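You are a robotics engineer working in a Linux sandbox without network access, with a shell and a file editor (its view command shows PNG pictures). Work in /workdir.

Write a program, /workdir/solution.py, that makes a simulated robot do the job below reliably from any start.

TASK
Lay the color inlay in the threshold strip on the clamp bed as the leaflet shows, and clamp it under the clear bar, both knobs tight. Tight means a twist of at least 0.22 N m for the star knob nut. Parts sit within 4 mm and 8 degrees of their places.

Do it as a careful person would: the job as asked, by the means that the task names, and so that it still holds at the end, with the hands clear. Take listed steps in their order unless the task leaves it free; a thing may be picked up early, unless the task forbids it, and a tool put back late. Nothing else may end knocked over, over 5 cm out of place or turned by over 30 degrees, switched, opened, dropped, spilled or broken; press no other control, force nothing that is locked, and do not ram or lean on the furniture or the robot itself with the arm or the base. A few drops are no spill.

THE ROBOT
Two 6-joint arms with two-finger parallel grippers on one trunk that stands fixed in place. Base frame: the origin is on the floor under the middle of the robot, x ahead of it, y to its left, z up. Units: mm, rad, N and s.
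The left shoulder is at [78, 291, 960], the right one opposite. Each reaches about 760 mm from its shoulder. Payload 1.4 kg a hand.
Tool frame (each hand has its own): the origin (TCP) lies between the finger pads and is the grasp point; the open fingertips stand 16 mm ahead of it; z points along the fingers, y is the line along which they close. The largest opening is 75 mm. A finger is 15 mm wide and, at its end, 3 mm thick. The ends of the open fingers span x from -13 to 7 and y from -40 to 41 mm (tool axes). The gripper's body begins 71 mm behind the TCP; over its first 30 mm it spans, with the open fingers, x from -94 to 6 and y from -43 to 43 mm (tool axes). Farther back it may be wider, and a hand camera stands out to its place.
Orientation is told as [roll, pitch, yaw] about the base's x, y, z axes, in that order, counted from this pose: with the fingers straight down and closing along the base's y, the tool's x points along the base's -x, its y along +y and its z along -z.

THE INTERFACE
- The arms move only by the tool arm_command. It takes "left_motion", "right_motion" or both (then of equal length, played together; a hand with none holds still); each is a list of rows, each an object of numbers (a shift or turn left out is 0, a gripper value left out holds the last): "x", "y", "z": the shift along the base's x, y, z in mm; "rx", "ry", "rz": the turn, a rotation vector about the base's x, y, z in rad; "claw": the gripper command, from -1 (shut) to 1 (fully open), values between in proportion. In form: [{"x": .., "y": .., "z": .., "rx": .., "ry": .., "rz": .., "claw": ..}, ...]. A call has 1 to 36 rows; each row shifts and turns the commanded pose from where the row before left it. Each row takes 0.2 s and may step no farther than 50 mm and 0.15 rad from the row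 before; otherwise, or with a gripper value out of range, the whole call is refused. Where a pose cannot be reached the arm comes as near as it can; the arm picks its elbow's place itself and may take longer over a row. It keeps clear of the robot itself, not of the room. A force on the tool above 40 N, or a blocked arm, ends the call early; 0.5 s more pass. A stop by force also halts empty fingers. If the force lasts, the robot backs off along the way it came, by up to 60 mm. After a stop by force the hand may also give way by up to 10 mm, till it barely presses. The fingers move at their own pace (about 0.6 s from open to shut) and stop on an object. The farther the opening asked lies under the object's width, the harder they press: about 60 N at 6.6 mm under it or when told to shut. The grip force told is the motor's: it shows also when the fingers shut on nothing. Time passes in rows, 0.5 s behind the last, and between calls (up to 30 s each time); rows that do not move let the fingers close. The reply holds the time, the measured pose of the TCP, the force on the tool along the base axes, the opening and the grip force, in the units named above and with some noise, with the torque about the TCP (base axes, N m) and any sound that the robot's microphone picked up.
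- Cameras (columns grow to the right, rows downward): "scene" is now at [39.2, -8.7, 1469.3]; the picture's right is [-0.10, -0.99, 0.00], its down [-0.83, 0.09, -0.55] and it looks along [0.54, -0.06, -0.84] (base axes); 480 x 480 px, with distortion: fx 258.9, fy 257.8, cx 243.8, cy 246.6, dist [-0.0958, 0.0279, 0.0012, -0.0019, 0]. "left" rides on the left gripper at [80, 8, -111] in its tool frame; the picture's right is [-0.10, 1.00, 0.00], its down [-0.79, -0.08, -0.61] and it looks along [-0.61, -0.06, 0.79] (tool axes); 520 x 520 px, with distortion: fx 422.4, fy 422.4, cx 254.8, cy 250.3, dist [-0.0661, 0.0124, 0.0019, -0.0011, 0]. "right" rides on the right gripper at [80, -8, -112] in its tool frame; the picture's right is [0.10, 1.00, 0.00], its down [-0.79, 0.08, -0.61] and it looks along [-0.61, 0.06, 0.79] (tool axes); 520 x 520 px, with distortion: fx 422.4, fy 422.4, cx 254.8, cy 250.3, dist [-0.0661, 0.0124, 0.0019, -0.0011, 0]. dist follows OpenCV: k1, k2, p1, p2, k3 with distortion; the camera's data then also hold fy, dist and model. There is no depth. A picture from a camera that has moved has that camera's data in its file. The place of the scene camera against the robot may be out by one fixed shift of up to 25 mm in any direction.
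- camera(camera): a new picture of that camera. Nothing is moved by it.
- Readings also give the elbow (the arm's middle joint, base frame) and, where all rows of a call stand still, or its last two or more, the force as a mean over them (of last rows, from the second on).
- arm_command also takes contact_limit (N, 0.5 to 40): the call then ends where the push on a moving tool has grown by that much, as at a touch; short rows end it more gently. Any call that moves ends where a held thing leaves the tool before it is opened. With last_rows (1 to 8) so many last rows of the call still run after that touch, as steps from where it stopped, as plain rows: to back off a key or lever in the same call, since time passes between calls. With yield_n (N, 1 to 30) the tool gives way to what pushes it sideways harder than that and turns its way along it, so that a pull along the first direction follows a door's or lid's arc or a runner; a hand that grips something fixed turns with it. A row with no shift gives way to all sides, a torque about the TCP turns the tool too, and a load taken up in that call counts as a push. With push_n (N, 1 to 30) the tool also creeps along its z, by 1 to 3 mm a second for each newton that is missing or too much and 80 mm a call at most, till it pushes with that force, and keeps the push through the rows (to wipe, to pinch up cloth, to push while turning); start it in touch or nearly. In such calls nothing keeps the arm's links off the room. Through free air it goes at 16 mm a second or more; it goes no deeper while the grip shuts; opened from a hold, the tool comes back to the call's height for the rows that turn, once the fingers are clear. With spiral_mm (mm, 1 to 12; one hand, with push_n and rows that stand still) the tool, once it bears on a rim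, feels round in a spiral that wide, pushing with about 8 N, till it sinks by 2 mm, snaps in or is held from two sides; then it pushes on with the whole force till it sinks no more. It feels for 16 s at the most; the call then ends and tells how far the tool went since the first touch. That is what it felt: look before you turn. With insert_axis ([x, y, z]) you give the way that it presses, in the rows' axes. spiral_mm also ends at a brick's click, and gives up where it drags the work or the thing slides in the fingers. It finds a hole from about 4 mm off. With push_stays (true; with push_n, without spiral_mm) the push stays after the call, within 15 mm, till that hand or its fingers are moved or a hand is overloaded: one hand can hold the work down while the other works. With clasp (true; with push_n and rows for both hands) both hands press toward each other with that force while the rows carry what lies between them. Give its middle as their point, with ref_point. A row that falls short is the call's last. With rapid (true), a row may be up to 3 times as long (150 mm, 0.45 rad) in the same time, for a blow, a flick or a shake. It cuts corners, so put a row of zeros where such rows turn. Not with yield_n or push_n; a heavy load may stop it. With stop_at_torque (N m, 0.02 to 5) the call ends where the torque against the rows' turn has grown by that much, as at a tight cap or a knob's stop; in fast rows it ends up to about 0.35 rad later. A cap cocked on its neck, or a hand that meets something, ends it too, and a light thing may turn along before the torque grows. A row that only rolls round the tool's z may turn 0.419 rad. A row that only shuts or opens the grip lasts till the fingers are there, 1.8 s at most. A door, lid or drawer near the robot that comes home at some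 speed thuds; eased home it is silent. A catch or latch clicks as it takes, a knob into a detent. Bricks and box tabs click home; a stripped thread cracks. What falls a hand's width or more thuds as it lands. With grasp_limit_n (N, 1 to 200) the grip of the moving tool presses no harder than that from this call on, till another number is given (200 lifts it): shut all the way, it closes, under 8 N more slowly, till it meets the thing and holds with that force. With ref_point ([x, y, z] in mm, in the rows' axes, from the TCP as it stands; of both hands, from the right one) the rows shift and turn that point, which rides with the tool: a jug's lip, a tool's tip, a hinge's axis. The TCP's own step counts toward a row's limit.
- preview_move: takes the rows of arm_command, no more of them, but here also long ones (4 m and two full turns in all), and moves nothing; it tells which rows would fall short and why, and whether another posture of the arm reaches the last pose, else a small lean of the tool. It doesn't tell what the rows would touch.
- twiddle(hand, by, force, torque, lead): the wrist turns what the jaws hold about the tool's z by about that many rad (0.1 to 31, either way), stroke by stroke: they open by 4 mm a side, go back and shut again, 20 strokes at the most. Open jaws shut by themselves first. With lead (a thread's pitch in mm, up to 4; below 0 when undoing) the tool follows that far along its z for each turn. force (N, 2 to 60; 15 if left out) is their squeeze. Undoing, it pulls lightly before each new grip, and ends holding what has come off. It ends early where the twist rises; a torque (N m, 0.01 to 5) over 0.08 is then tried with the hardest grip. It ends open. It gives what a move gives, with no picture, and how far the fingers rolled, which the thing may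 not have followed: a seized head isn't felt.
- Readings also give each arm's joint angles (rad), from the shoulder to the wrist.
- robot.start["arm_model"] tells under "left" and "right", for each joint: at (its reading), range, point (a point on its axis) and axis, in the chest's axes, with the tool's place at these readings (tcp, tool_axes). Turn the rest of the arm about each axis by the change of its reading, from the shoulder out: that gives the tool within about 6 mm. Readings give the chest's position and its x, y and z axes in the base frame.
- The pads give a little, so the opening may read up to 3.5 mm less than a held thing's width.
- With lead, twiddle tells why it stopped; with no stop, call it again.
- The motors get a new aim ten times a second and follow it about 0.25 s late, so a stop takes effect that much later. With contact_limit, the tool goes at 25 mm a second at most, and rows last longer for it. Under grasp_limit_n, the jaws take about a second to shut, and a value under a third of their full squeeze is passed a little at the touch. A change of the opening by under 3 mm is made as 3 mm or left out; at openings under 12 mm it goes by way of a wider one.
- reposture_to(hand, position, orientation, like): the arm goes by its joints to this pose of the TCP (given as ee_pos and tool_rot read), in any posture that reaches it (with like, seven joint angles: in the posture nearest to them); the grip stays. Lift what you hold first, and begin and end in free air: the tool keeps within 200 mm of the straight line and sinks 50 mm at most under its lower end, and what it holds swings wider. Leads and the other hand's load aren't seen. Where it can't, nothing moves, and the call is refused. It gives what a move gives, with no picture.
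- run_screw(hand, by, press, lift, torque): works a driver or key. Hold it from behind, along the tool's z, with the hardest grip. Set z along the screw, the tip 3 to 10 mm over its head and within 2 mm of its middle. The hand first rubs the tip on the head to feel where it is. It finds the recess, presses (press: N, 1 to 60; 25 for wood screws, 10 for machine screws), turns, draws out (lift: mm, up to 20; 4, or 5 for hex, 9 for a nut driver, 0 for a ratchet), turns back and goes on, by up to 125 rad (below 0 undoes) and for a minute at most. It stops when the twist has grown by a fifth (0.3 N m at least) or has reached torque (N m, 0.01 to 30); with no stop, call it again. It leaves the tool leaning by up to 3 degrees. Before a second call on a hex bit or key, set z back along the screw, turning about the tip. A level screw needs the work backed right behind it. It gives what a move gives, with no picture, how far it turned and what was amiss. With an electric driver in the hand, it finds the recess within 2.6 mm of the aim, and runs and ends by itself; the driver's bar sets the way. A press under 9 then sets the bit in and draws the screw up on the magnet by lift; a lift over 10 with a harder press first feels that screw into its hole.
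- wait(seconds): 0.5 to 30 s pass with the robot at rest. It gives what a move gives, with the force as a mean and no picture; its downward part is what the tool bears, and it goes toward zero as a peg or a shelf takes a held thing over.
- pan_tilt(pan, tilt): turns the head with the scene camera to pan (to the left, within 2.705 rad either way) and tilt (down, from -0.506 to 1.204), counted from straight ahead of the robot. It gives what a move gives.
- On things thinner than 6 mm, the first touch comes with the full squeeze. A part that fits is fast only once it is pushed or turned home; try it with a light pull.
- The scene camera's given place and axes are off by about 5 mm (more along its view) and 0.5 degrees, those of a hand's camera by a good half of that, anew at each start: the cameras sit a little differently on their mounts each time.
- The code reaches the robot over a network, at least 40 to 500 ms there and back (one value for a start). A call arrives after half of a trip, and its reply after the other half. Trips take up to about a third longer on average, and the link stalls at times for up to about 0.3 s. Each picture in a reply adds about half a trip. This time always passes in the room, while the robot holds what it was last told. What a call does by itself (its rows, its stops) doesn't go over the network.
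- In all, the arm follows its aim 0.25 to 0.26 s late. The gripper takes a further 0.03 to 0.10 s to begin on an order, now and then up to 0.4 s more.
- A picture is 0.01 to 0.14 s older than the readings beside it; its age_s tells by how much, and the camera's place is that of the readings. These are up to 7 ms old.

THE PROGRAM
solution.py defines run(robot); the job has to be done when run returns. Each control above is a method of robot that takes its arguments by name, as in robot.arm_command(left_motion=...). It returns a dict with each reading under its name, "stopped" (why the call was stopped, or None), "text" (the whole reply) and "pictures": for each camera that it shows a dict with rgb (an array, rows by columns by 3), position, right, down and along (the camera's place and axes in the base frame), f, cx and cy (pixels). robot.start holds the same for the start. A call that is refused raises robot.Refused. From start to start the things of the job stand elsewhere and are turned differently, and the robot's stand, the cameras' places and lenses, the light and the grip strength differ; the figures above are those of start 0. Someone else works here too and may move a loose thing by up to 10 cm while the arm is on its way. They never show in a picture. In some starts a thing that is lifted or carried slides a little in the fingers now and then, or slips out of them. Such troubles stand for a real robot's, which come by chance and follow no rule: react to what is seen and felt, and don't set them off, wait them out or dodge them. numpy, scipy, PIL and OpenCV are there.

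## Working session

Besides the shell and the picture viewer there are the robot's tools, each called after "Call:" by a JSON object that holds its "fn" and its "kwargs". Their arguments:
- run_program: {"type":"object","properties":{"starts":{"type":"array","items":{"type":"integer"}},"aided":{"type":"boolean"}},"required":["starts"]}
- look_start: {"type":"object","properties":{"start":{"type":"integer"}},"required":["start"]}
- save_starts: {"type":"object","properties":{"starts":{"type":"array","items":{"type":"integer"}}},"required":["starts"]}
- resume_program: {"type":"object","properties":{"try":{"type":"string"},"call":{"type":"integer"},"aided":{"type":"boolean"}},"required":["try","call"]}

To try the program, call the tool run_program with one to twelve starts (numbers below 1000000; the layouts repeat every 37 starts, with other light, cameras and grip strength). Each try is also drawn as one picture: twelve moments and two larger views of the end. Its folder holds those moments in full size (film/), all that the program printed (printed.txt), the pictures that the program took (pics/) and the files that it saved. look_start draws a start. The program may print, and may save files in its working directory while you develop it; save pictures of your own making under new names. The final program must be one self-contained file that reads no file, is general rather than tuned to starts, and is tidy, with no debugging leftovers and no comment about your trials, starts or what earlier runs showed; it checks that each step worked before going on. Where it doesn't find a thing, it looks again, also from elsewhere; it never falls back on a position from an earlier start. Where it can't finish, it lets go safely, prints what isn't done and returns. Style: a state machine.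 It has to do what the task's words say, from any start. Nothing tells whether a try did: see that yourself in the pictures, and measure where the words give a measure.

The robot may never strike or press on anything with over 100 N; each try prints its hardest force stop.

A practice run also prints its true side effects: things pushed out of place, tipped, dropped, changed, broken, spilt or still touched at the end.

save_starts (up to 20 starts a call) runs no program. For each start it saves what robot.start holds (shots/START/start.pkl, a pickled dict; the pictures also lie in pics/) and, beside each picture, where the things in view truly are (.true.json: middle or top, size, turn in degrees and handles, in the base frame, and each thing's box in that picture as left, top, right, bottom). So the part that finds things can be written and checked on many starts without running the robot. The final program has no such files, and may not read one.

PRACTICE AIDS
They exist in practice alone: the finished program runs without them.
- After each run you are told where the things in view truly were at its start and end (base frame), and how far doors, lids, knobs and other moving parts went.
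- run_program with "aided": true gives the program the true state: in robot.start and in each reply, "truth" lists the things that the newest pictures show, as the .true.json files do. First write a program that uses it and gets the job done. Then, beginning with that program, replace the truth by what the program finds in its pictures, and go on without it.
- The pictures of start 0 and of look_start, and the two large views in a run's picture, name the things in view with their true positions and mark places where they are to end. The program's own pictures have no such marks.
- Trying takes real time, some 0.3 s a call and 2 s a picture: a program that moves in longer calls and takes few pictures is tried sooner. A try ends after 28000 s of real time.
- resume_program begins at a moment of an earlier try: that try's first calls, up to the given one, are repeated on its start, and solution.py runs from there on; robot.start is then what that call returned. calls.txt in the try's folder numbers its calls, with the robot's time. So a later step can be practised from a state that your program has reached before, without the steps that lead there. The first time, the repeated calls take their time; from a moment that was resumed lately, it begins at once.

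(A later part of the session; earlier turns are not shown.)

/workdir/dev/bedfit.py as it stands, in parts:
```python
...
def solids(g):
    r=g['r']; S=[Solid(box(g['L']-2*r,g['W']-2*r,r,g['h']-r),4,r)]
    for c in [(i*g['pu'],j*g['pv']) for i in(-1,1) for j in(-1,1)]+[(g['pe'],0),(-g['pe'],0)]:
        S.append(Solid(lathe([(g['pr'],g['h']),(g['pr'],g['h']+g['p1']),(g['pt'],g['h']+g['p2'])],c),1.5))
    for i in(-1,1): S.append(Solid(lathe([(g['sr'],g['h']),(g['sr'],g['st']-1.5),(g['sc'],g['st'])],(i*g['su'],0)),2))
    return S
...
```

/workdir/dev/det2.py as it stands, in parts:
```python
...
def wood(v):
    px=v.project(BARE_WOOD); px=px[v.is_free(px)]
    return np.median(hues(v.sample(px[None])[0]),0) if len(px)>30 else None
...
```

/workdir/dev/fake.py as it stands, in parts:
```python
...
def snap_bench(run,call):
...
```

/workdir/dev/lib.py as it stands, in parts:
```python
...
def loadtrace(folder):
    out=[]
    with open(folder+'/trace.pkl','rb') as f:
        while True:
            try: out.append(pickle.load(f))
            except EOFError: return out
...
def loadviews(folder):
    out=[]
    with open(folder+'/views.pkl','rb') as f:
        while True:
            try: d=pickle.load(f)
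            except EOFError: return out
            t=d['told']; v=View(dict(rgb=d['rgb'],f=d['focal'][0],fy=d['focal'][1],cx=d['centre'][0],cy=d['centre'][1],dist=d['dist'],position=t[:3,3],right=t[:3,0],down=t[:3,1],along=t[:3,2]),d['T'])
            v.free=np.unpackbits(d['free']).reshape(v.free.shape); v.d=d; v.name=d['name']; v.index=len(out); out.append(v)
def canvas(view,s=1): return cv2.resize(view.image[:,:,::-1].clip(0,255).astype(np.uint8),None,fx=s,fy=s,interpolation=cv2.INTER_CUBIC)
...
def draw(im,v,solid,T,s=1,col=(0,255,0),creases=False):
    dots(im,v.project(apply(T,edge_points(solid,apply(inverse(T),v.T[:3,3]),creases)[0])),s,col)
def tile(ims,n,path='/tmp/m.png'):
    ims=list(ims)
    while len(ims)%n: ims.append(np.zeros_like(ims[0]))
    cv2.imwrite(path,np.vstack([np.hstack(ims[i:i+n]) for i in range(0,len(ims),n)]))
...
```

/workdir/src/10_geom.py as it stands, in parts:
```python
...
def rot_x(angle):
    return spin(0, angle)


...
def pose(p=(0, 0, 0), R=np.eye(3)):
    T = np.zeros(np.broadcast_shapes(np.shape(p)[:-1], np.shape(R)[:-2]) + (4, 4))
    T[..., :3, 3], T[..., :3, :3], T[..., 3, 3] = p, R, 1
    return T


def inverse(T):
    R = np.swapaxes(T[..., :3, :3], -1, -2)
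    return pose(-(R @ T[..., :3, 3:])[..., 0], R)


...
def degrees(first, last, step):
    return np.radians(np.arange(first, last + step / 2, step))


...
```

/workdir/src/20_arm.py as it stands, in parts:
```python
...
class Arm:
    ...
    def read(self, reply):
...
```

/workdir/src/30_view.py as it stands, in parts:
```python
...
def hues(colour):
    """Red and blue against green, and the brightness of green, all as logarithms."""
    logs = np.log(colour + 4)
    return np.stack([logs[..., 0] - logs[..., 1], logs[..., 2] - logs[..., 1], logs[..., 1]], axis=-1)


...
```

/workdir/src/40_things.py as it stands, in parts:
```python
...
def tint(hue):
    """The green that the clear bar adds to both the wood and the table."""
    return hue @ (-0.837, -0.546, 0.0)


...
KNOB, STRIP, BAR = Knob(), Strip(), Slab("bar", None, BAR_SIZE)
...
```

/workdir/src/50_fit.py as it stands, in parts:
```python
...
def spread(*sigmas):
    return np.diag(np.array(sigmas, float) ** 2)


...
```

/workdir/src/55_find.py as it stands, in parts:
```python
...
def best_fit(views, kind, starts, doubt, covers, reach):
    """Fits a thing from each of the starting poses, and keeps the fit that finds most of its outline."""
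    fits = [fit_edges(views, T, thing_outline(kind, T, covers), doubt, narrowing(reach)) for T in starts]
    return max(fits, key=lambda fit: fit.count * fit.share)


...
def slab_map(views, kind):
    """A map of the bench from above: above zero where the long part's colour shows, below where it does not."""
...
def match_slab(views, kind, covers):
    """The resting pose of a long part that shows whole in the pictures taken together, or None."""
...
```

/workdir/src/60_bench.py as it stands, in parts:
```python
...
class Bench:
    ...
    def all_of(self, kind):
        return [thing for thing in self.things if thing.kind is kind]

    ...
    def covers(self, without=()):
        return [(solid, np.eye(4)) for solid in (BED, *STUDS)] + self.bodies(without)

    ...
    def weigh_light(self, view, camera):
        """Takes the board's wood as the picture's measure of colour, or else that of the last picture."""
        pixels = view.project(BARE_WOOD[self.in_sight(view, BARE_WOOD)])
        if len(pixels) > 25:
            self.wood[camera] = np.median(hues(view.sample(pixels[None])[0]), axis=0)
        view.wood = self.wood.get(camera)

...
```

```bash
cd /workdir; (time python3 dev/barreach.py) 2>&1 | tail -28 & (python3 dev/clreach.py > /tmp/cl.txt 2>&1); wait; cat /tmp/cl.txt
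```

```text
0 (567, -70) 154 -32 106.0 8 - | - | 150l l-48 r12 | 150l l-48 r6 | 150l l-48 r0
1 (517, -20) 130 -34 96.0 0 125l l42 r-6 | 50l l-48 r6 | 0r l-48 r-6
2 (517, 30) 193 -78 -90.0 0 - | - | - | - | -
3 (517, -20) 100 0 -90.0 0 50r l-48 r-6 | 0l l-48 r6
4 (417, -70) 161 141 72.0 7 0r l-48 r-12
5 (517, 80) 100 0 -90.0 0 0l l-48 r6
6 (567, 30) 118 -34 -95.0 0 - | - | 75r l-48 r-6 | 50r l-48 r-6 | 50r l-48 r-6
7 (567, -20) 162 -65 -77.0 8 - | - | - | 150l l-48 r12 | -
8 (467, -20) 168 -116 -91.0 0 - | 0r l18 r6
9 (567, -20) 136 -160 -104.0 12 - | - | 75r l-48 r-12 | 0r l-48 r-12
10 (567, -20) 159 14 105.0 8 - | - | 125l l-48 r12 | 100l l-48 r12 | 100l l-48 r0
11 (517, 80) 96 109 85.0 0 75l l-48 r6 | 0l l0 r-6
12 (567, -70) 143 -162 70.0 9 - | 100r l-54 r-12 | 0r l-48 r-12
14 (467, -20) 145 -2 85.0 17 - | 0r l-48 r-12
15 (517, 30) 100 0 -90.0 0 25l l-48 r6 | 0l l-48 r0
16 (567, -70) 100 0 -90.0 0 - | - | 50r l-48 r-6 | 25r l-42 r-6 | 25r l-36 r-6
17 (517, 30) 100 0 -90.0 0 25l l-48 r6 | 0l l-48 r0
18 (467, 80) 167 -2 -74.0 7 0l l-48 r6
19 (517, -70) 128 -17 89.0 0 - | 0r l-48 r-6
7 (567, -20) 75 0 90 0 - | - | - | - | -
7 (567, -20) 100 0 90 0 - | - | 50r l-48 r-6 | 50r l-42 r-6 | 75l l-48 r-6
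7 (567, -20) 160 0 90 0 - | - | - | - | -
2 (517, 30) 160 0 90 0 - | - | - | - | -

real	0m18.784s
user	0m17.463s
sys	0m1.038s
0 (567, -70) 154 -32 106.0 cam m10 th45 sp36, pad- m0 th50 sp6, far m0 th55 sp35 || cam m0 th-65 sp6, far m0 th-65 sp21
1 (517, -20) 130 -34 96.0 cam m0 th20 sp36, pad- m0 th29 sp34, far m0 th22 sp37 || cam m0 th-59 sp132, pad+ m0 th-50 sp87, far m0 th-57 sp137
2 (517, 30) 193 -78 -90.0 cam m0 th40 sp32, pad- m30 th45 sp7, far m0 th42 sp35 || cam m0 th-57 sp89, pad+ m0 th-45 sp28, far m0 th-57 sp91
3 (517, -20) 100 0 -90.0 cam m0 th14 sp33, pad- m0 th25 sp32, far m0 th17 sp39 || cam m0 th-52 sp169, pad+ m0 th-50 sp134, far m0 th-40 sp135
4 (417, -70) 161 141 72.0 cam m0 th27 sp32, pad- m0 th40 sp45, far m0 th25 sp31 || cam m20 th-55 sp220, pad+ m0 th-50 sp152, pad- m20 th-32 sp116, far m0 th-52 sp168
5 (517, 80) 100 0 -90.0 cam m0 th12 sp32, pad- m0 th22 sp32, far m0 th12 sp32 || cam m0 th-52 sp143, pad+ m0 th-50 sp108, far m0 th-40 sp103
6 (567, 30) 118 -34 -95.0 cam m0 th35 sp31, pad- m0 th42 sp21, far m0 th35 sp32 || cam m0 th-52 sp116, pad+ m0 th-50 sp80, far m0 th-45 sp93
7 (567, -20) 162 -65 -77.0 cam m0 th55 sp49, far m0 th55 sp35 || cam m0 th-65 sp14, far m0 th-65 sp26
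8 (467, -20) 168 -116 -91.0 cam m0 th29 sp36, pad- m0 th32 sp7, far m0 th32 sp36 || cam m0 th-57 sp163, pad+ m0 th-45 sp107, far m0 th-57 sp171
9 (567, -20) 136 -160 -104.0 - || cam m0 th-65 sp133, pad+ m0 th-65 sp105, far m0 th-65 sp132
10 (567, -20) 159 14 105.0 cam m0 th40 sp38, pad- m0 th50 sp33, far m0 th42 sp33 || cam m0 th-65 sp8, far m0 th-65 sp18
11 (517, 80) 96 109 85.0 cam m0 th20 sp35, pad- m0 th29 sp38, far m0 th17 sp33 || cam m10 th-29 sp48, pad+ m0 th-50 sp68, far m0 th-37 sp49
12 (567, -70) 143 -162 70.0 - || cam m0 th-65 sp145, pad+ m0 th-62 sp112, far m0 th-65 sp143
14 (467, -20) 145 -2 85.0 cam m0 th35 sp33, pad- m0 th45 sp31, far m0 th35 sp32 || cam m0 th-65 sp177, pad+ m0 th-59 sp127, far m0 th-65 sp172
15 (517, 30) 100 0 -90.0 cam m0 th14 sp40, pad- m0 th25 sp40, far m0 th14 sp38 || cam m0 th-52 sp159, pad+ m0 th-50 sp124, far m0 th-40 sp122
16 (567, -70) 100 0 -90.0 cam m0 th29 sp32, pad- m0 th40 sp31, far m0 th32 sp36 || cam m0 th-52 sp124, pad+ m0 th-50 sp90, far m0 th-40 sp93
17 (517, 30) 100 0 -90.0 cam m0 th14 sp40, pad- m0 th25 sp40, far m0 th14 sp38 || cam m0 th-52 sp159, pad+ m0 th-50 sp124, far m0 th-40 sp122
18 (467, 80) 167 -2 -74.0 cam m0 th10 sp30, pad- m0 th22 sp39, far m0 th12 sp33 || cam m0 th-65 sp83, pad+ m0 th-52 sp27, far m0 th-65 sp88
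19 (517, -70) 128 -17 89.0 cam m0 th27 sp35, pad- m0 th37 sp34, far m0 th29 sp39 || cam m0 th-57 sp159, pad+ m0 th-50 sp116, far m0 th-55 sp160
7 (567, -20) 75 0 90 cam m0 th20 sp30, pad- m0 th32 sp39, far m0 th22 sp36 || cam m0 th-50 sp140, pad+ m0 th-50 sp110, far m0 th-40 sp111
7 (567, -20) 100 0 90 cam m0 th27 sp35, pad- m0 th37 sp34, far m0 th27 sp32 || cam m0 th-52 sp120, pad+ m0 th-50 sp85, far m0 th-40 sp86
7 (567, -20) 160 0 90 cam m0 th42 sp30, far m0 th45 sp34 || cam m0 th-52 sp60, pad+ m0 th-45 sp9, far m0 th-55 sp66
2 (517, 30) 160 0 90 cam m0 th27 sp33, pad- m0 th37 sp33, far m0 th27 sp32 || cam m0 th-52 sp100, pad+ m0 th-45 sp49, far m0 th-55 sp102
```

```bash
cd /workdir; grep -n "STATE" runs/019_start5/dbg.txt | tail -8; awk '/STATE TAKE \(.bar/{f=1} f' runs/019_start5/dbg.txt | cut -c1-150 | grep -v "     move" | head -120
```

```text
525:STATE CHECK ('blue piece', 1) call 463 t=1083
529:STATE CHOOSE ('blue piece', 1) call 464 t=1083
530:STATE FIND ('bar', 0) call 464 t=1083
531:STATE TAKE ('bar', 0) call 464 t=1083
547:STATE LAY ('bar', 0) call 477 t=1122
634:STATE CHECK ('bar', 0) call 543 t=1237
636:STATE CHOOSE ('bar', 0) call 544 t=1237
637:STATE RETIRE None call 544 t=1237
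STATE TAKE ('bar', 0) call 464 t=1083
plan bar left 6.94 False y90 l30 r-10 [97.4  2.  23.7] 47.57
look 91 left (1.0, 50) at [90.6 -0.1 73.5] moved [-1.5 -0.3 -0.4 -0.   0.1 -0. ]
  way 0 0.62 73 0.06 [101.4   0.1  -0. ] 0.01
plan bar left 7.94 False y89 l24 r-10 [99.  54.2 23.7] 47.57
look 92 left (0.98, 49) at [94.  53.1 76.2] moved [-0.8 -0.2  0.2 -0.   0.1 -0. ]
  way 0 0.63 75 0.25 [100.9   0.1  -0.2] 0.03
plan bar left 7.32 False y90 l24 r-10 [98.  28.3 23.5] 47.57
     press [ 0.2  0.1 -0.1  0.2  0.   0.1]
  at grip [0.2 0.1 0.1 0.2 0.  0.1]
  closed 34.1 [-0.1  0.   0.4  0.2  0.1  0.1]
look 93 left (0.97, 35) at [92.2 30.7 43.2] moved [-1.5 -0.6 -1.5  0.1  0.2 -0.1]
  held 0.84 49 moved [-1.2 -0.3  1.8  0.   0.1 -0.1] opening 34.1
STATE LAY ('bar', 0) call 477 t=1122
look 94 left (1.0, 84) at [ -2.5  30.5 101.2] moved [ 1.4  0.2 -0.9  0.1 -0.2  0. ]
look 95 right (0.96, 162) at [ -44.4 -169.6  159. ] moved [ 0.8 -0.  -0.2  0.1 -0.1 -0.1]
  held 0.69 146 moved [ 3.2 -0.6 -0.9  0.  -0.2  0. ] opening 34.1
look 96 left (1.0, 84) at [-4.  29.5 90.1] moved [ 0.7 -0.1 -0.7  0.1 -0.1 -0. ]
look 97 right (0.92, 205) at [ -44.2 -169.4  159. ] moved [ 0.7  0.1 -0.2  0.  -0.  -0. ]
  held 0.79 172 moved [ 0.8  0.   0.1 -0.   0.  -0. ] opening 34.1
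  over [ 0.  -1.5 25.3  0.3 -0.2  0.1]
     press [-0.6  0.6 -2.3  0.1  0.2  0.1]
  ends [ 150.6    0.8   10.1 -149.4    0.4    9.5]
     press [-1.  -0.2  1.1 -0.2  0.5  0.2]
  ends [ 149.7    1.6    0.5 -150.3    0.6    1.8]
look 98 left (1.0, 76) at [-3.6 31.5 66.8] moved [ 1.9  0.6  0.4 -0.  -0.3  0.1]
look 99 right (0.88, 173) at [ -44.2 -169.   159.2] moved [ 0.5  0.5  0.   0.  -0.1 -0. ]
  held 0.81 175 moved [-0.7  0.4 -1.3  0.3  0.8 -0.4] opening 34.1
  ends [ 151.4    1.9   -0.2 -148.5   -1.7    6.2]
look 100 right (0.91, 183) at [ -44.1 -169.   159.1] moved [ 0.5  0.4 -0.1  0.  -0.1 -0. ]
look 101 left (1.0, 82) at [-3.3 30.4 88. ] moved [ 0.6  0.  -0.9  0.1 -0.1 -0. ]
look 102 right (0.9, 200) at [ -44.  -168.8  159.2] moved [ 0.5  0.5 -0.1  0.  -0.1 -0. ]
  held 0.83 176 moved [-0.2 -0.   0.2  0.2 -0.2  0.2] opening 34.1
  over [-0.1  0.9 23.4  0.3  0.   0. ]
     press [0.1 0.6 0.7 0.  0.2 0.2]
  ends [ 150.6    0.4   12.9 -149.4   -0.6   12.8]
     press [-1.  -0.4 10.5 -0.7 -0.2 -0.1]
  ends [ 149.2    0.7    9.  -150.7    1.3   12.8]
look 103 right (0.9, 180) at [ -44.1 -168.7  159.3] moved [ 0.3  0.6  0.1  0.  -0.1  0. ]
look 104 left (1.0, 83) at [-3.1 31.2 90.5] moved [ 0.8  0.3 -1.   0.1 -0.1  0. ]
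look 105 right (0.93, 209) at [ -44.  -168.5  159.2] moved [ 0.4  0.6 -0.1  0.  -0.1  0. ]
  held 0.8 171 moved [ 0.3  0.1 -0.4  0.3  0.6  0.1] opening 34.1
  over [-0.1  1.4 26.6 -0.8 -0.4 -0.4]
     press [ 0.8  0.4  5.9  0.  -0.4  0. ]
  ends [ 152.9   -0.9   18.1 -147.1   -1.    18.1]
look 106 right (0.91, 197) at [ -44.  -168.4  159.2] moved [ 0.3  0.7 -0.   0.  -0.1  0. ]
look 107 left (1.0, 83) at [-1.9 29.7 89.2] moved [ 0.6  0.2 -0.9  0.1 -0.1  0. ]
look 108 right (0.92, 206) at [ -44.  -168.4  159.2] moved [ 0.3  0.7 -0.1  0.  -0.   0. ]
  held 0.86 185 moved [ 1.1  0.8 -0.4 -0.   0.   0.5] opening 34.1
  over [ 0.2 -0.6 25.5  0.   0.  -0.2]
     press [ 1.  -1.4  6.6 -0.5 -0.5 -0.2]
  ends [ 145.8   -1.5   17.7 -154.1   -0.7   20.5]
look 109 right (0.89, 193) at [ -44.  -168.3  159.2] moved [ 0.3  0.7 -0.1  0.  -0.   0. ]
look 110 left (1.0, 83) at [-3.3 27.3 87.4] moved [ 0.  -0.1 -0.8  0.1 -0.1 -0.1]
look 111 right (0.9, 197) at [ -44.  -168.2  159.1] moved [ 0.3  0.7 -0.2  0.  -0.   0. ]
  held 0.85 184 moved [ 0.6  0.1  0.2 -0.1 -0.4  0. ] opening 34.1
  over [-1.4 -3.8 23.8  0.2  0.5 -0.1]
     press [ 1.7 -0.5  7.1 -0.4 -0.4  0.1]
  ends [ 149.4   -3.7   18.5 -150.6   -4.1   20.7]
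look 112 right (0.91, 201) at [ -44.  -168.1  159.1] moved [ 0.3  0.7 -0.2  0.  -0.   0. ]
look 113 left (1.0, 83) at [-3.  31.6 88.6] moved [ 0.7  0.3 -0.4  0.  -0.1  0. ]
look 114 right (0.91, 205) at [ -43.9 -168.1  159. ] moved [ 0.3  0.7 -0.2  0.  -0.   0. ]
  held 0.82 175 moved [-1.3 -0.1  0.   0.  -0.3 -0. ] opening 33.8
  over [-0.6  1.6 24.7  0.   0.2  0.3]
     press [ 0.6  1.2 -1.6  0.3 -0.5  0.1]
  ends [ 151.3    1.4   11.2 -148.7    1.1    9.7]
     press [ 0.8  1.3 -0.6  0.3 -0.3  0.2]
  ends [ 151.4    1.6    0.  -148.6    0.4   -1.6]
look 115 left (1.0, 74) at [-3.5 30.8 64.1] moved [ 0.7 -0.2  0.6  0.  -0.2 -0. ]
look 116 right (0.87, 156) at [ -44.  -168.1  159. ] moved [ 0.2  0.7 -0.2  0.  -0.   0. ]
  held 0.88 191 moved [ 0.5  0.  -0.4  0.1  0.3  0.1] opening 33.8
  ends [ 150.6    1.2    0.6 -149.4    0.9    0.7]
STATE CHECK ('bar', 0) call 543 t=1237
look 117 left (0.92, 121) at [ -6.9  30.3 107. ] moved [ 0.4 -0.7 -0.   0.  -0.1  0. ]
STATE CHOOSE ('bar', 0) call 544 t=1237
STATE RETIRE None call 544 t=1237
```

```bash
cd /workdir; cat dev/sheet.py; cat dev/build.sh; cat dev/snap.py; head -60 runs/019_start4/dbg.txt | cut -c1-150 | grep -n -B8 -A3 "SETBACK"; grep -n SETBACK runs/019_start4/dbg.txt
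```

```text
exec(open('/workdir/dev/lib.py').read())
V=loadviews(sys.argv[1]); idx=eval(sys.argv[2]) if len(sys.argv)>2 else range(len(V)); ims=[]
for i in idx:
    v=V[i]; im=canvas(v)
    if v.name!='scene':
        if len(sys.argv)<4:
            for s in [BED,BOARD,*STUDS]: draw(im,v,s,np.eye(4))
        im=im[:380][::-1,::-1].copy()
    else: im=cv2.copyMakeBorder(im[50:430],0,0,20,20,0)
    cv2.putText(im,f'{i} {v.name}',(5,370),0,.6,(255,0,0),2); ims.append(im)
tile(ims,3)
#!/bin/bash
# usage: build.sh final | build.sh [extra files]
cd /workdir
if [ "$1" = final ]; then cat src/*.py | grep -v '#dbg$' > solution.py; else cat src/*.py dev/debug.py "$@" > solution.py; fi
python3 -c "compile(open('solution.py').read(),'s','exec')" && wc -l solution.py
# usage: snap.py RUN CALL -> dev/_snap.py (SNAP blob + run that resumes the job); without CALL lists snapshots
import pickle,sys,zlib,base64
S=[]
with open('/workdir/runs/'+sys.argv[1]+'/snaps.pkl','rb') as f:
    while True:
        try: S.append(pickle.load(f))
        except EOFError: break
if len(sys.argv)<3: print([(n,d['state'],d['step']) for n,d in S])
else:
    s=[x for x in S if x[0]==int(sys.argv[2])][0]
    open('/workdir/dev/_snap.py','w').write('\nSNAP=%r\ndef run(robot):\n    job,state=restore(robot,SNAP); job.run(state)\n'%base64.b64encode(zlib.compress(pickle.dumps(s))))
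98:SETBACK the left arm does not reach there
438:SETBACK the grip on the blue piece missed
456:SETBACK the grip on the blue piece missed
558:SETBACK the grip on the bar missed
565:SETBACK the bar is not where it was
588:SETBACK the bar does not sit in the hand as it should
645:SETBACK the right arm was stopped: stopped in row 9 (right hand): the held thing left the tool; the commanded pose is now the measured one
706:SETBACK the bar does not sit in the hand as it should
806:SETBACK the bar does not go down in its place
850:SETBACK the right arm was stopped: stopped in row 11 (right hand): the held thing left the tool; the commanded pose is now the measured one
```

```bash
cd /workdir; cat > /tmp/b1.py <<'E'
exec(open('/workdir/dev/lib.py').read())
V=loadviews('runs/019_start5'); ims=[]
for i in (96,97,98,99,115,116):
    v=V[i]; im=canvas(v); im=im[:380][::-1,::-1].copy(); cv2.putText(im,f'{i} {v.name}',(5,370),0,.6,(255,0,0),2); ims.append(im)
tile(ims,2)
E
python3 /tmp/b1.py
```

```text
(no output)
```

View /tmp/m.png

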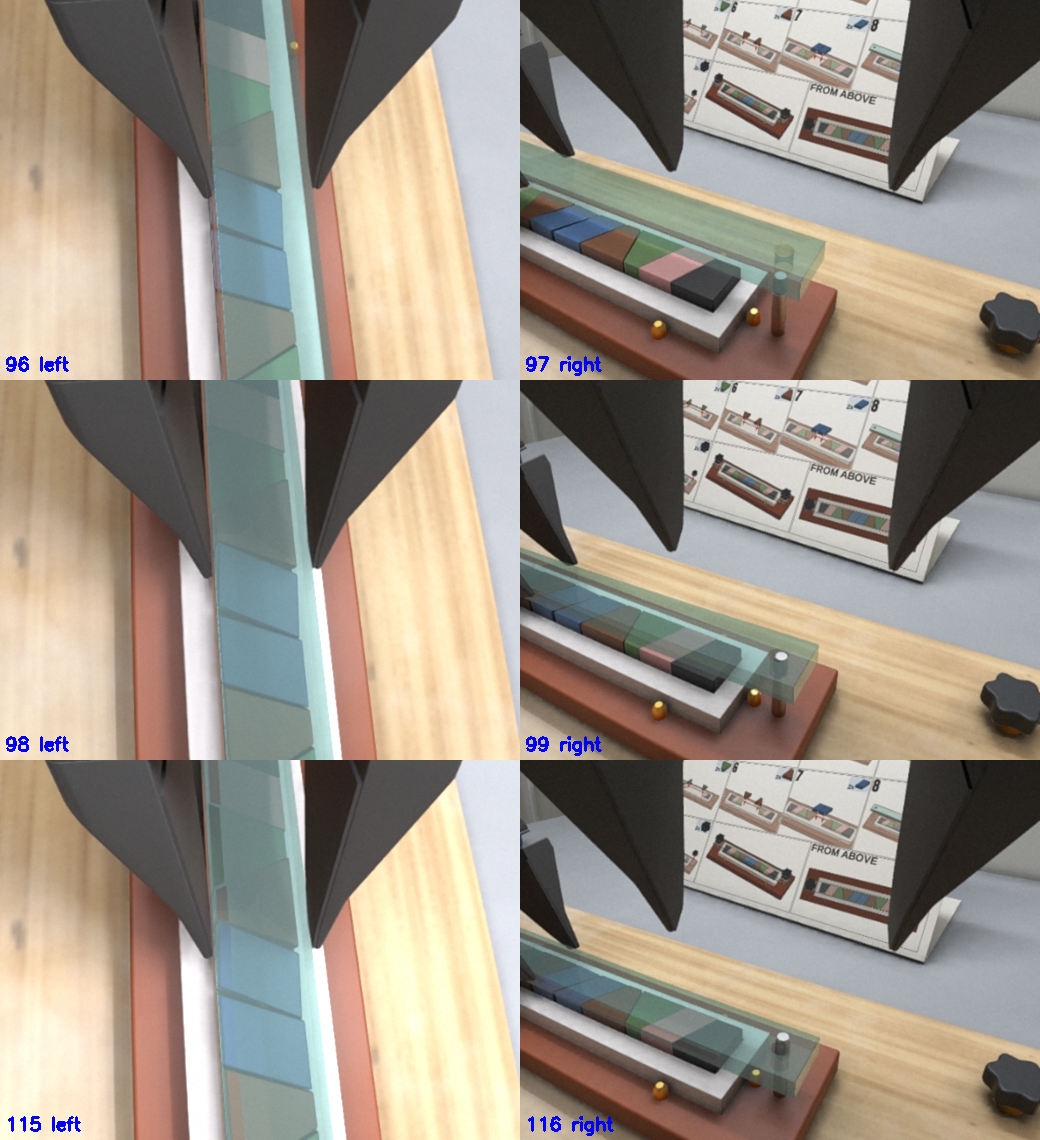

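```bash
cd /workdir; cat > /tmp/b2.py <<'E'
exec(open('/workdir/dev/fake.py').read())
V=loadviews('runs/019_start5'); b=snap_bench('019_start5',477); arm=b.arms[0]; bar=arm.held; ih=arm.in_hand; ims=[]
for i in (94,96,98,101,104,110,113,115):
    vs=[V[i],V[i+1]]; T0=V[i].d['tool']@ih; out=[]
    for roll in (-10,-5,0,5,10):
        st=[T0@pose((s,0,6))@pose(R=rot_x(np.radians(roll)))@pose((0,0,-6)) for s in (-4,0,4)]
        f=best_fit(vs,BAR,st,spread(1.5,3,2,0.01,0.05,0.01),b.covers([bar]),8)
        out.append((f.count*f.share,f))
    f=max(out,key=lambda o:o[0])[1]
    print(i,[(int(o[0]),round(np.degrees(np.arcsin(o[1].T[2,1])),1)) for o in out],f.T[:3,3],'roll in hand',np.degrees(np.arcsin((inverse(V[i].d['tool'])@f.T)[1,2])).round(1))
    if i in (96,98,115):
        v=V[i+1]; im=canvas(v,3); draw(im,v,BAR.solids[0],f.T,3,(0,0,255),True); im=im[:1140][::-1,::-1]; ims.append(im[600:1050,560:1060].copy())
tile(ims,3)
E
python3 /tmp/b2.py
```

```text
94 [(110, np.float64(-13.3)), (105, np.float64(-10.7)), (95, np.float64(-0.9)), (102, np.float64(-0.4)), (145, np.float64(6.0))] [ 1.3  0.3 78. ] roll in hand -16.8
96 [(142, np.float64(-0.8)), (138, np.float64(-0.4)), (133, np.float64(-0.2)), (137, np.float64(0.1)), (137, np.float64(0.4))] [ 0.1 -1.4 66.3] roll in hand -9.2
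98 [(129, np.float64(-8.5)), (125, np.float64(-6.0)), (132, np.float64(-1.0)), (142, np.float64(-0.4)), (142, np.float64(0.1))] [-0.1  1.5 44. ] roll in hand -9.6
101 [(144, np.float64(-1.4)), (144, np.float64(-1.0)), (141, np.float64(-0.7)), (143, np.float64(-0.3)), (143, np.float64(-0.0))] [ 0.1  1.1 64.3] roll in hand -8.1
104 [(146, np.float64(-1.8)), (144, np.float64(-0.8)), (143, np.float64(-1.2)), (142, np.float64(-0.9)), (140, np.float64(-0.6))] [ 0.1  1.5 67.5] roll in hand -7.9
110 [(148, np.float64(-1.4)), (150, np.float64(-1.1)), (146, np.float64(-0.7)), (142, np.float64(-0.4)), (145, np.float64(-0.1))] [-0.1 -2.9 63.8] roll in hand -7.6
113 [(142, np.float64(-2.1)), (143, np.float64(-1.5)), (139, np.float64(-1.1)), (140, np.float64(-0.7)), (134, np.float64(-0.3))] [ 0.5  2.3 64.8] roll in hand -7.6
115 [(119, np.float64(-4.3)), (120, np.float64(-2.8)), (156, np.float64(-1.1)), (158, np.float64(-0.8)), (124, np.float64(17.3))] [-1.   0.7 41.6] roll in hand -8.8
```

View /tmp/m.png

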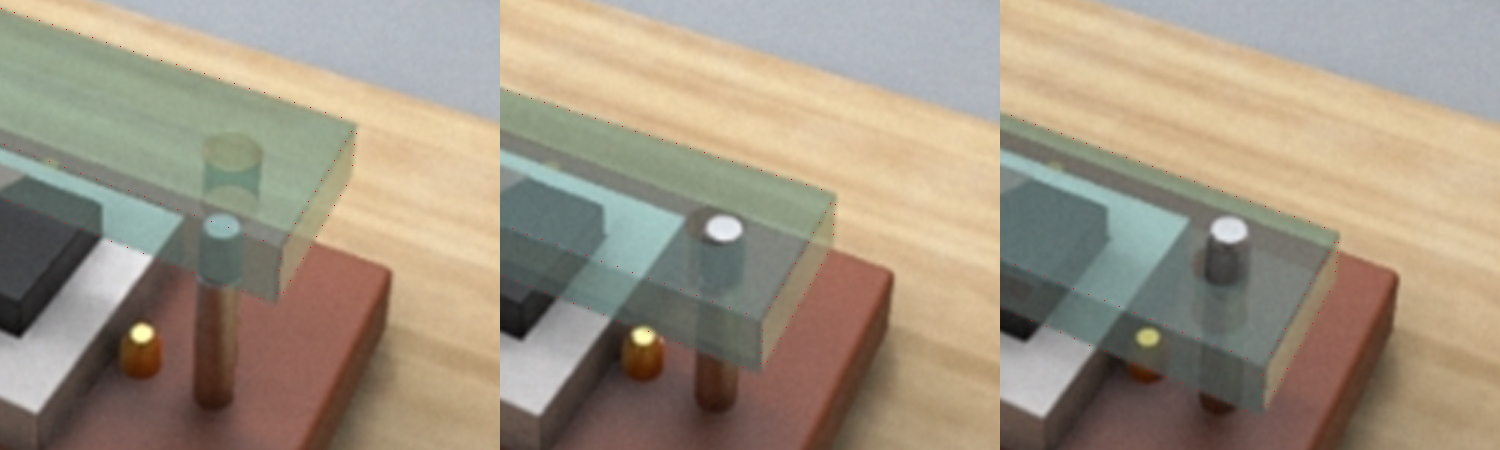

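```bash
cd /workdir; sed -n '546,600p;846,900p' runs/019_start4/dbg.txt | cut -c1-140 | grep -v "     move"; sed -n '80,99p;425,457p' runs/019_start4/dbg.txt | cut -c1-140 | grep -v "     move"
```

```text
STATE FIND ('bar', 0) call 471 t=961
STATE TAKE ('bar', 0) call 471 t=961
plan bar right 5.88 True y64 l-24 r7 [112.9 -13.1  26.8] 51.31
look 86 right (0.98, 159) at [117.9 -16.5  75.5] moved [ 1.3 -2.1 -0.5 -0.1 -0.  -0.3]
  way 2 0.99 252 1.57 [160.9 141.9  -2.6] 6.76
plan bar right 5.83 True y64 l-24 r6 [113.5 -12.6  26.7] 51.32
     press [ 0.5  0.3  0.3 -0.1 -0.1 -0.1]
  at grip [ 0.5  0.2  0.4 -0.1 -0.1 -0.1]
  closed 0.0 [ 3.2  1.1  4.6  0.1 -0.8 -0.1]
SETBACK the grip on the bar missed
STATE RECOVER ('bar', 0) call 484 t=990
STATE FIND ('bar', 0) call 484 t=990
STATE TAKE ('bar', 0) call 484 t=990
plan bar right 6.06 True y64 l-30 r6 [121.   11.2  25.5] 51.32
look 87 right (0.95, 126) at [121.7   6.2  66.3] moved [-0.1 -0.6  0.6 -0.1 -0.  -0.1]
  way 2 0.27 68 1.52 [165.8 142.3  -3.4] 5.15
SETBACK the bar is not where it was
STATE RECOVER ('bar', 0) call 486 t=994
STATE FIND ('bar', 0) call 486 t=994
look 88 left (0.98, 138) at [ 17.1 153.6 233. ] moved [-1.  -1.2  0.4 -0.1 -0.1 -0.1]
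slab bar 1.6 1.18 [165. 141.]
  way 2 0.99 238 0.91 [165.9 140.6  -2.6] 5.72
STATE TAKE ('bar', 0) call 489 t=1004
plan bar right 4.88 True y64 l-24 r5 [98.6 -6.  27.5] 46.0
look 89 right (0.96, 186) at [100.  -11.   73.4] moved [-0.2 -0.8  0.3 -0.  -0.  -0.1]
  way 2 1.0 253 1.36 [165.9 140.2  -2.3] 5.6
plan bar right 4.89 True y64 l-24 r5 [98.7 -6.4 27.8] 46.0
     press [-0.2 -0.2  0.7  0.  -0.  -0.1]
  at grip [-1.2 -0.7 -0.8 -0.   0.1 -0.1]
  closed 33.5 [-0.9 -0.8  0.3 -0.1  0.2 -0.1]
look 90 right (0.97, 153) at [ 89.9 -10.9  47.5] moved [-0.4 -0.9 -0.2 -0.3  0.  -0.1]
  held 1.0 223 moved [ 2.2 -0.3  3.3  0.1  1.4  0.3] opening 33.5
STATE LAY ('bar', 0) call 500 t=1032
look 91 right (0.96, 308) at [  33.5 -168.9  116.3] moved [ 3.5 -1.8  0.4  0.2 -0.3 -0.4]
look 92 left (0.97, 198) at [-20.4 150.3 160.6] moved [ 0.3  0.2 -0.3 -0.   0.   0. ]
  held 0.14 44 moved [ 21.9   0.7 -10.5  -0.   -0.1  -0. ] opening 33.8
SETBACK the bar does not sit in the hand as it should
STATE RECOVER ('bar', 0) call 504 t=1042
stage 1.1 y90 l-14 r0 [-122.5 -290.   101.4] 13.68
look 93 right (1.0, 123) at [-130.  -281.2  126.6] moved [ 0.8 -0.7  0.2  0.1 -0.1 -0. ]
     press [-5.2  0.4 -2.4 -0.2  1.2  0.3]
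look 94 right (0.99, 170) at [-131.  -291.   136.2] moved [-0.4 -0.9 -0.   0.   0.1  0. ]
STATE FIND ('bar', 0) call 514 t=1060
look 95 right (0.89, 286) at [-238.7 -130.9  243. ] moved [ 0.1  0.5 -0.5  0.   0.  -0.1]
slab bar 0.69 1.48 [-108. -138.]
look 96 right (0.99, 196) at [-135.  -276.1  246.5] moved [-0.2 -0.5  0.1 -0.   0.1 -0. ]
slab bar 0.84 1.57 [  81. -114.]
look 164 right (1.0, 45) at [-121.5 -188.5   52.2] moved [-0.2  0.1 -0.   0.   0.   0. ]
  held 0.99 74 moved [-0.  -0.8 -0.1 -0.  -0.   0.1] opening 33.5
STATE LAY ('bar', 0) call 738 t=1472
   STOPPED stopped in row 11 (right hand): the held thing left the tool; the commanded pose is now the measured one
SETBACK the right arm was stopped: stopped in row 11 (right hand): the held thing left the tool; the commanded pose is now the measured one
STATE RECOVER ('bar', 0) call 739 t=1476
stage 0.02 y90 l0 r0 [-121.9 -180.8   22.8] 0.0
look 165 right (1.0, 92) at [-121.  -181.    49.2] moved [-0.3 -0.2  0.1 -0.   0.1 -0. ]
     press [ 0.9  0.4 -0.4  0.1  0.  -0.2]
look 166 right (0.96, 44) at [-121.  -180.9   62.4] moved [-0.2 -0.3  0.1 -0.   0.  -0. ]
  way 0 0.08 11 0.0 [-123.8 -179.6    0. ] 0.0
STATE RETIRE ('bar', 0) call 749 t=1493
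  inlay 0.96 164 [ 0.6 -0.2  0.3  0.   0.  -0. ]
STATE CHOOSE ('strip', 0) call 78 t=169
STATE FIND ('black piece', 0) call 78 t=169
STATE TAKE ('black piece', 0) call 78 t=169
plan black piece left 0.93 True y-52 l24 r0 [-26.  391.9  24. ] 41.6
look 29 left (1.0, 27) at [-24.3 388.1  71. ] moved [-0.  -0.5 -0.  -0.1  0.   0.1]
  found black piece 12.12 0.83 [-30.  397.    6.1] 128.34 0.0
plan black piece left 0.95 True y-52 l24 r0 [-24.9 390.6  24. ] 41.6
     press [ 0.6  0.4 -0.1 -0.  -0.1 -0. ]
  at grip [ 1.4  0.3 -0.9 -0.1 -0.4  0. ]
  closed 29.4 [ 2.   0.1 -0.8 -0.2 -0.4  0. ]
look 30 left (1.0, 39) at [-22.5 390.9  49.9] moved [-0.2  0.1  0.  -0.   0.   0.1]
  held 1.0 26 moved [-1.1  0.9  0.7  0.7 -1.7  0.9] opening 29.4
STATE LAY ('black piece', 0) call 89 t=191
  gap 4.25 0.25 11.7
SETBACK the left arm does not reach there
STATE RECOVER ('black piece', 0) call 89 t=191
plan blue piece left 1.47 True y9 l-18 r0 [-169.8  365.8   23.9] 41.6
look 71 left (0.83, 76) at [-169.7  364.7   71.4] moved [ 0.  -0.6 -0.3 -0.   0.   0. ]
  found blue piece 18.06 0.97 [-165.3  366.8    6.1] 8.17 0.01
plan blue piece left 1.49 True y8 l-18 r0 [-169.6  366.2   23.9] 41.6
     press [-0.  -0.2  8.3  0.   0.   0.2]
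     press [-0.4 -0.4  7.5  0.   0.  -0. ]
  at grip [-1.9 -0.5 13.9  0.   0.2 -0.1]
  closed 0.0 [-1.2 -0.8 15.2  0.   0.2  0.1]
SETBACK the grip on the blue piece missed
STATE RECOVER ('blue piece', 0) call 379 t=774
STATE FIND ('blue piece', 0) call 379 t=774
STATE TAKE ('blue piece', 0) call 379 t=774
plan blue piece left 2.52 False y8 l6 r0 [-165.6  366.8   23.5] 41.6
look 72 left (1.0, 47) at [-163.4  364.5   69.4] moved [ 0.7 -0.5 -0.1 -0.  -0.1  0. ]
  found blue piece 16.39 0.94 [-165.3  366.5    6.1] 7.44 0.01
plan blue piece left 3.89 True y7 l-18 r0 [-169.6  366.    23.9] 41.6
look 73 left (0.83, 79) at [-168.6  365.    69.5] moved [ 0.  -0.5 -0.1 -0.  -0.  -0. ]
  found blue piece 18.12 0.97 [-165.4  366.6    6.1] 8.63 0.01
plan blue piece left 3.5 True y9 l-18 r0 [-169.7  365.9   23.9] 41.6
     press [-0.1  0.5  8.1  0.1  0.  -0.1]
     press [-0.3  0.1  8.1 -0.2  0.   0. ]
  at grip [-0.9  0.7 15.9 -0.2  0.2  0.1]
  closed 0.0 [-0.1  0.9 16.7 -0.1 -0.1 -0.1]
SETBACK the grip on the blue piece missed
STATE RECOVER ('blue piece', 0) call 395 t=802
```

```bash
cd /workdir; ls runs/019_start4; sed -n '368,380p' runs/019_start4/calls.txt | cut -c1-260; cat > /tmp/b3.py <<'E'
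exec(open('/workdir/dev/lib.py').read())
np.set_printoptions(precision=3,suppress=True,linewidth=170)
for d in loadtrace('runs/019_start4'):
    if 366<=d['call']<=376 or 403<=d['call']<=409: print(d['call'],d['name'],d['q'],(d['aim']-d['q'])*1000//1,d['F'],d['tool'][:3,3].round(1))
V=loadviews('runs/019_start4'); ims=[]
for i in (71,72,87,94,95,96):
    v=V[i]; im=canvas(v); im=im[:380][::-1,::-1].copy(); cv2.putText(im,f'{i} {v.name}',(5,370),0,.6,(255,0,0),2); ims.append(im)
tile(ims,3)
E
python3 /tmp/b3.py
```

```text
calls.txt
dbg.txt
film
film.png
pics
printed.txt
snaps.pkl
solution.py
trace.pkl
views.pkl
368 756.7 s arm_command
369 758.2 s arm_command
370 759.7 s arm_command
371 761.4 s arm_command
372 762.7 s arm_command
373 765.9 s arm_command
374 767.0 s arm_command
375 768.3 s arm_command
376 769.4 s arm_command
377 770.5 s arm_command
378 772.7 s arm_command
379 774.2 s arm_command
380 778.8 s arm_command
366 left [ 0.033 -0.025  2.715  0.23   1.639  0.181] [ -2.   0.  14. -20.   0. -10.] [-0.8 -0.5  0.8] [-172.   366.5   37.2]
367 left [ 0.035 -0.018  2.735  0.184  1.64   0.184] [ -2.   4.   6. -13.  -1.  -7.] [-0.1  0.2  0.1] [-171.4  366.4   33.2]
368 left [ 0.035 -0.03   2.72   0.199  1.638  0.176] [ -2.  -2.  10. -14.  -2.  -5.] [ 1.1 -0.4 -0.1] [-166.4  366.3   37.8]
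369 left [ 0.035 -0.014  2.727  0.189  1.638  0.185] [ -2.   1.  13. -15.   1.  -5.] [ 2.1 -0.9 -0.3] [-169.4  366.    34. ]
370 left [ 0.038 -0.007  2.732  0.176  1.641  0.187] [ -4.  46.  25. -73.  -1. -13.] [ 0.4 -0.3 -0.2] [-169.6  366.    32.2]
371 left [ 0.04  -0.005  2.735  0.17   1.64   0.185] [ -6.  44.  23. -67.  -6. -11.] [ 0.1 -0.5  0.8] [-170.   365.8   31.4]
372 left [ 0.04  -0.04   2.727  0.215  1.639  0.183] [ -2.  33.  17. -58.   1.  -4.] [-0.4 -0.2 -1.3] [-171.5  365.7   37.9]
373 left [ 0.041 -0.043  2.722  0.223  1.641  0.188] [ -4.  36.  22. -66.  -1. -10.] [-0.7  0.  -0.1] [-170.8  365.4   39.1]
374 left [ 0.041 -0.043  2.722  0.224  1.641  0.188] [ -4.  36.  22. -67.  -1. -10.] [-0.5 -0.8  0.4] [-170.8  365.4   39.2]
375 left [ 0.04  -0.076  2.713  0.267  1.639  0.184] [ -1.  31.  19. -58.   1.  -3.] [-0.6 -0.3 -1.2] [-172.   365.5   45.7]
376 left [ 0.04  -0.081  2.712  0.265  1.639  0.185] [ -2.  35.  20. -55.   2.  -3.] [1.6 0.  0.3] [-170.5  365.3   46.7]
403 left [-0.017  0.382  2.321  0.609  1.574  0.145] [ -4. -19.  15.  -4.   2.  -7.] [3.1 0.4 0.4] [-162.4  366.9   25.4]
404 left [-0.016  0.383  2.321  0.611  1.571  0.146] [ -4. -20.  16.  -6.   4.  -7.] [ 0.5  0.2 -0.5] [-162.9  366.4   25.3]
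405 left [-0.016  0.288  2.286  0.737  1.572  0.146] [ -8. -25.  10.   4.   3. -11.] [-0.5  0.4 -0.9] [-161.9  366.4   55.5]
407 left [ 0.826  0.633  1.488  0.984  1.642 -1.196] [ 327.  279. -285.   79.   29. -521.] [-2.8  4.7 -1. ] [-45.4  96.8 106.9]
408 left [ 1.148  0.917  1.188  1.067  1.672 -1.715] [ 4. -6. 15. -4. -1. -2.] [0.3 0.2 0.5] [-116.5  -44.1   58. ]
```

View /tmp/m.png

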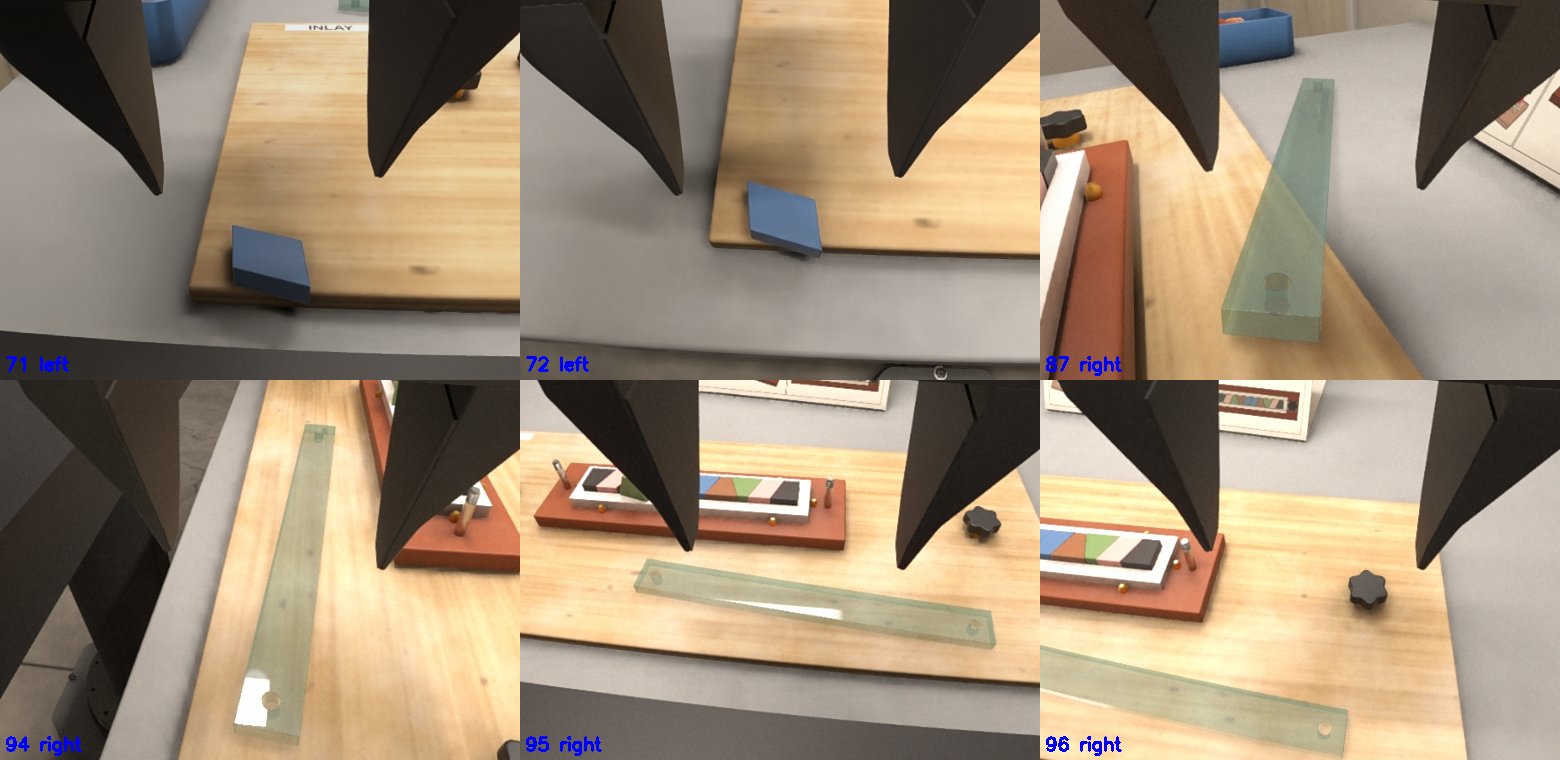

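```bash
cd /workdir; cat > /tmp/b4.py <<'E'
exec(open('/workdir/dev/fake.py').read())
QUIET[0]=False
V=loadviews('runs/019_start4'); b=snap_bench('019_start4',471); bar=b.all_of(BAR)[0]; bar.T=None; ims=[]
for i in (94,95,96):
    v=V[i]; b.weigh_light(v,v.name); print(i,v.wood.round(2), (v.image[...,0]>250).mean())
    t=tint(hues(cv2.blur(v.image,(3,3)))-v.wood)
    ims.append(cv2.applyColorMap(np.uint8(np.clip(t*800+80,0,255)),cv2.COLORMAP_JET)[:380][::-1,::-1].copy())
for i in (94,95,96):
    c=slab_map([V[i]],BAR); ims.append(cv2.resize(cv2.cvtColor(np.uint8(c[::-1,::-1]*127+128),cv2.COLOR_GRAY2BGR),(520,380)))
    print(match_slab([V[i]],BAR,b.covers()))
tile(ims,3)
E
python3 /tmp/b4.py
```

```text
94 [ 0.1 -0.2  5.4] 0.1322189349112426
95 [ 0.1 -0.3  5.4] 0.1743860946745562
96 [ 0.1 -0.3  5.4] 0.23932692307692308
slab bar 0.95 1.48 [-120. -129.]
  way 0 0.91 232 0.01 [-116.8 -134.3    0.1] 0.05
[[   0.1   -1.     0.  -116.8]
 [   1.     0.1    0.  -134.3]
 [  -0.     0.     1.     0.1]
 [   0.     0.     0.     1. ]]
slab bar 0.69 1.48 [-108. -138.]
None
slab bar 0.76 1.53 [  78. -111.]
None
```

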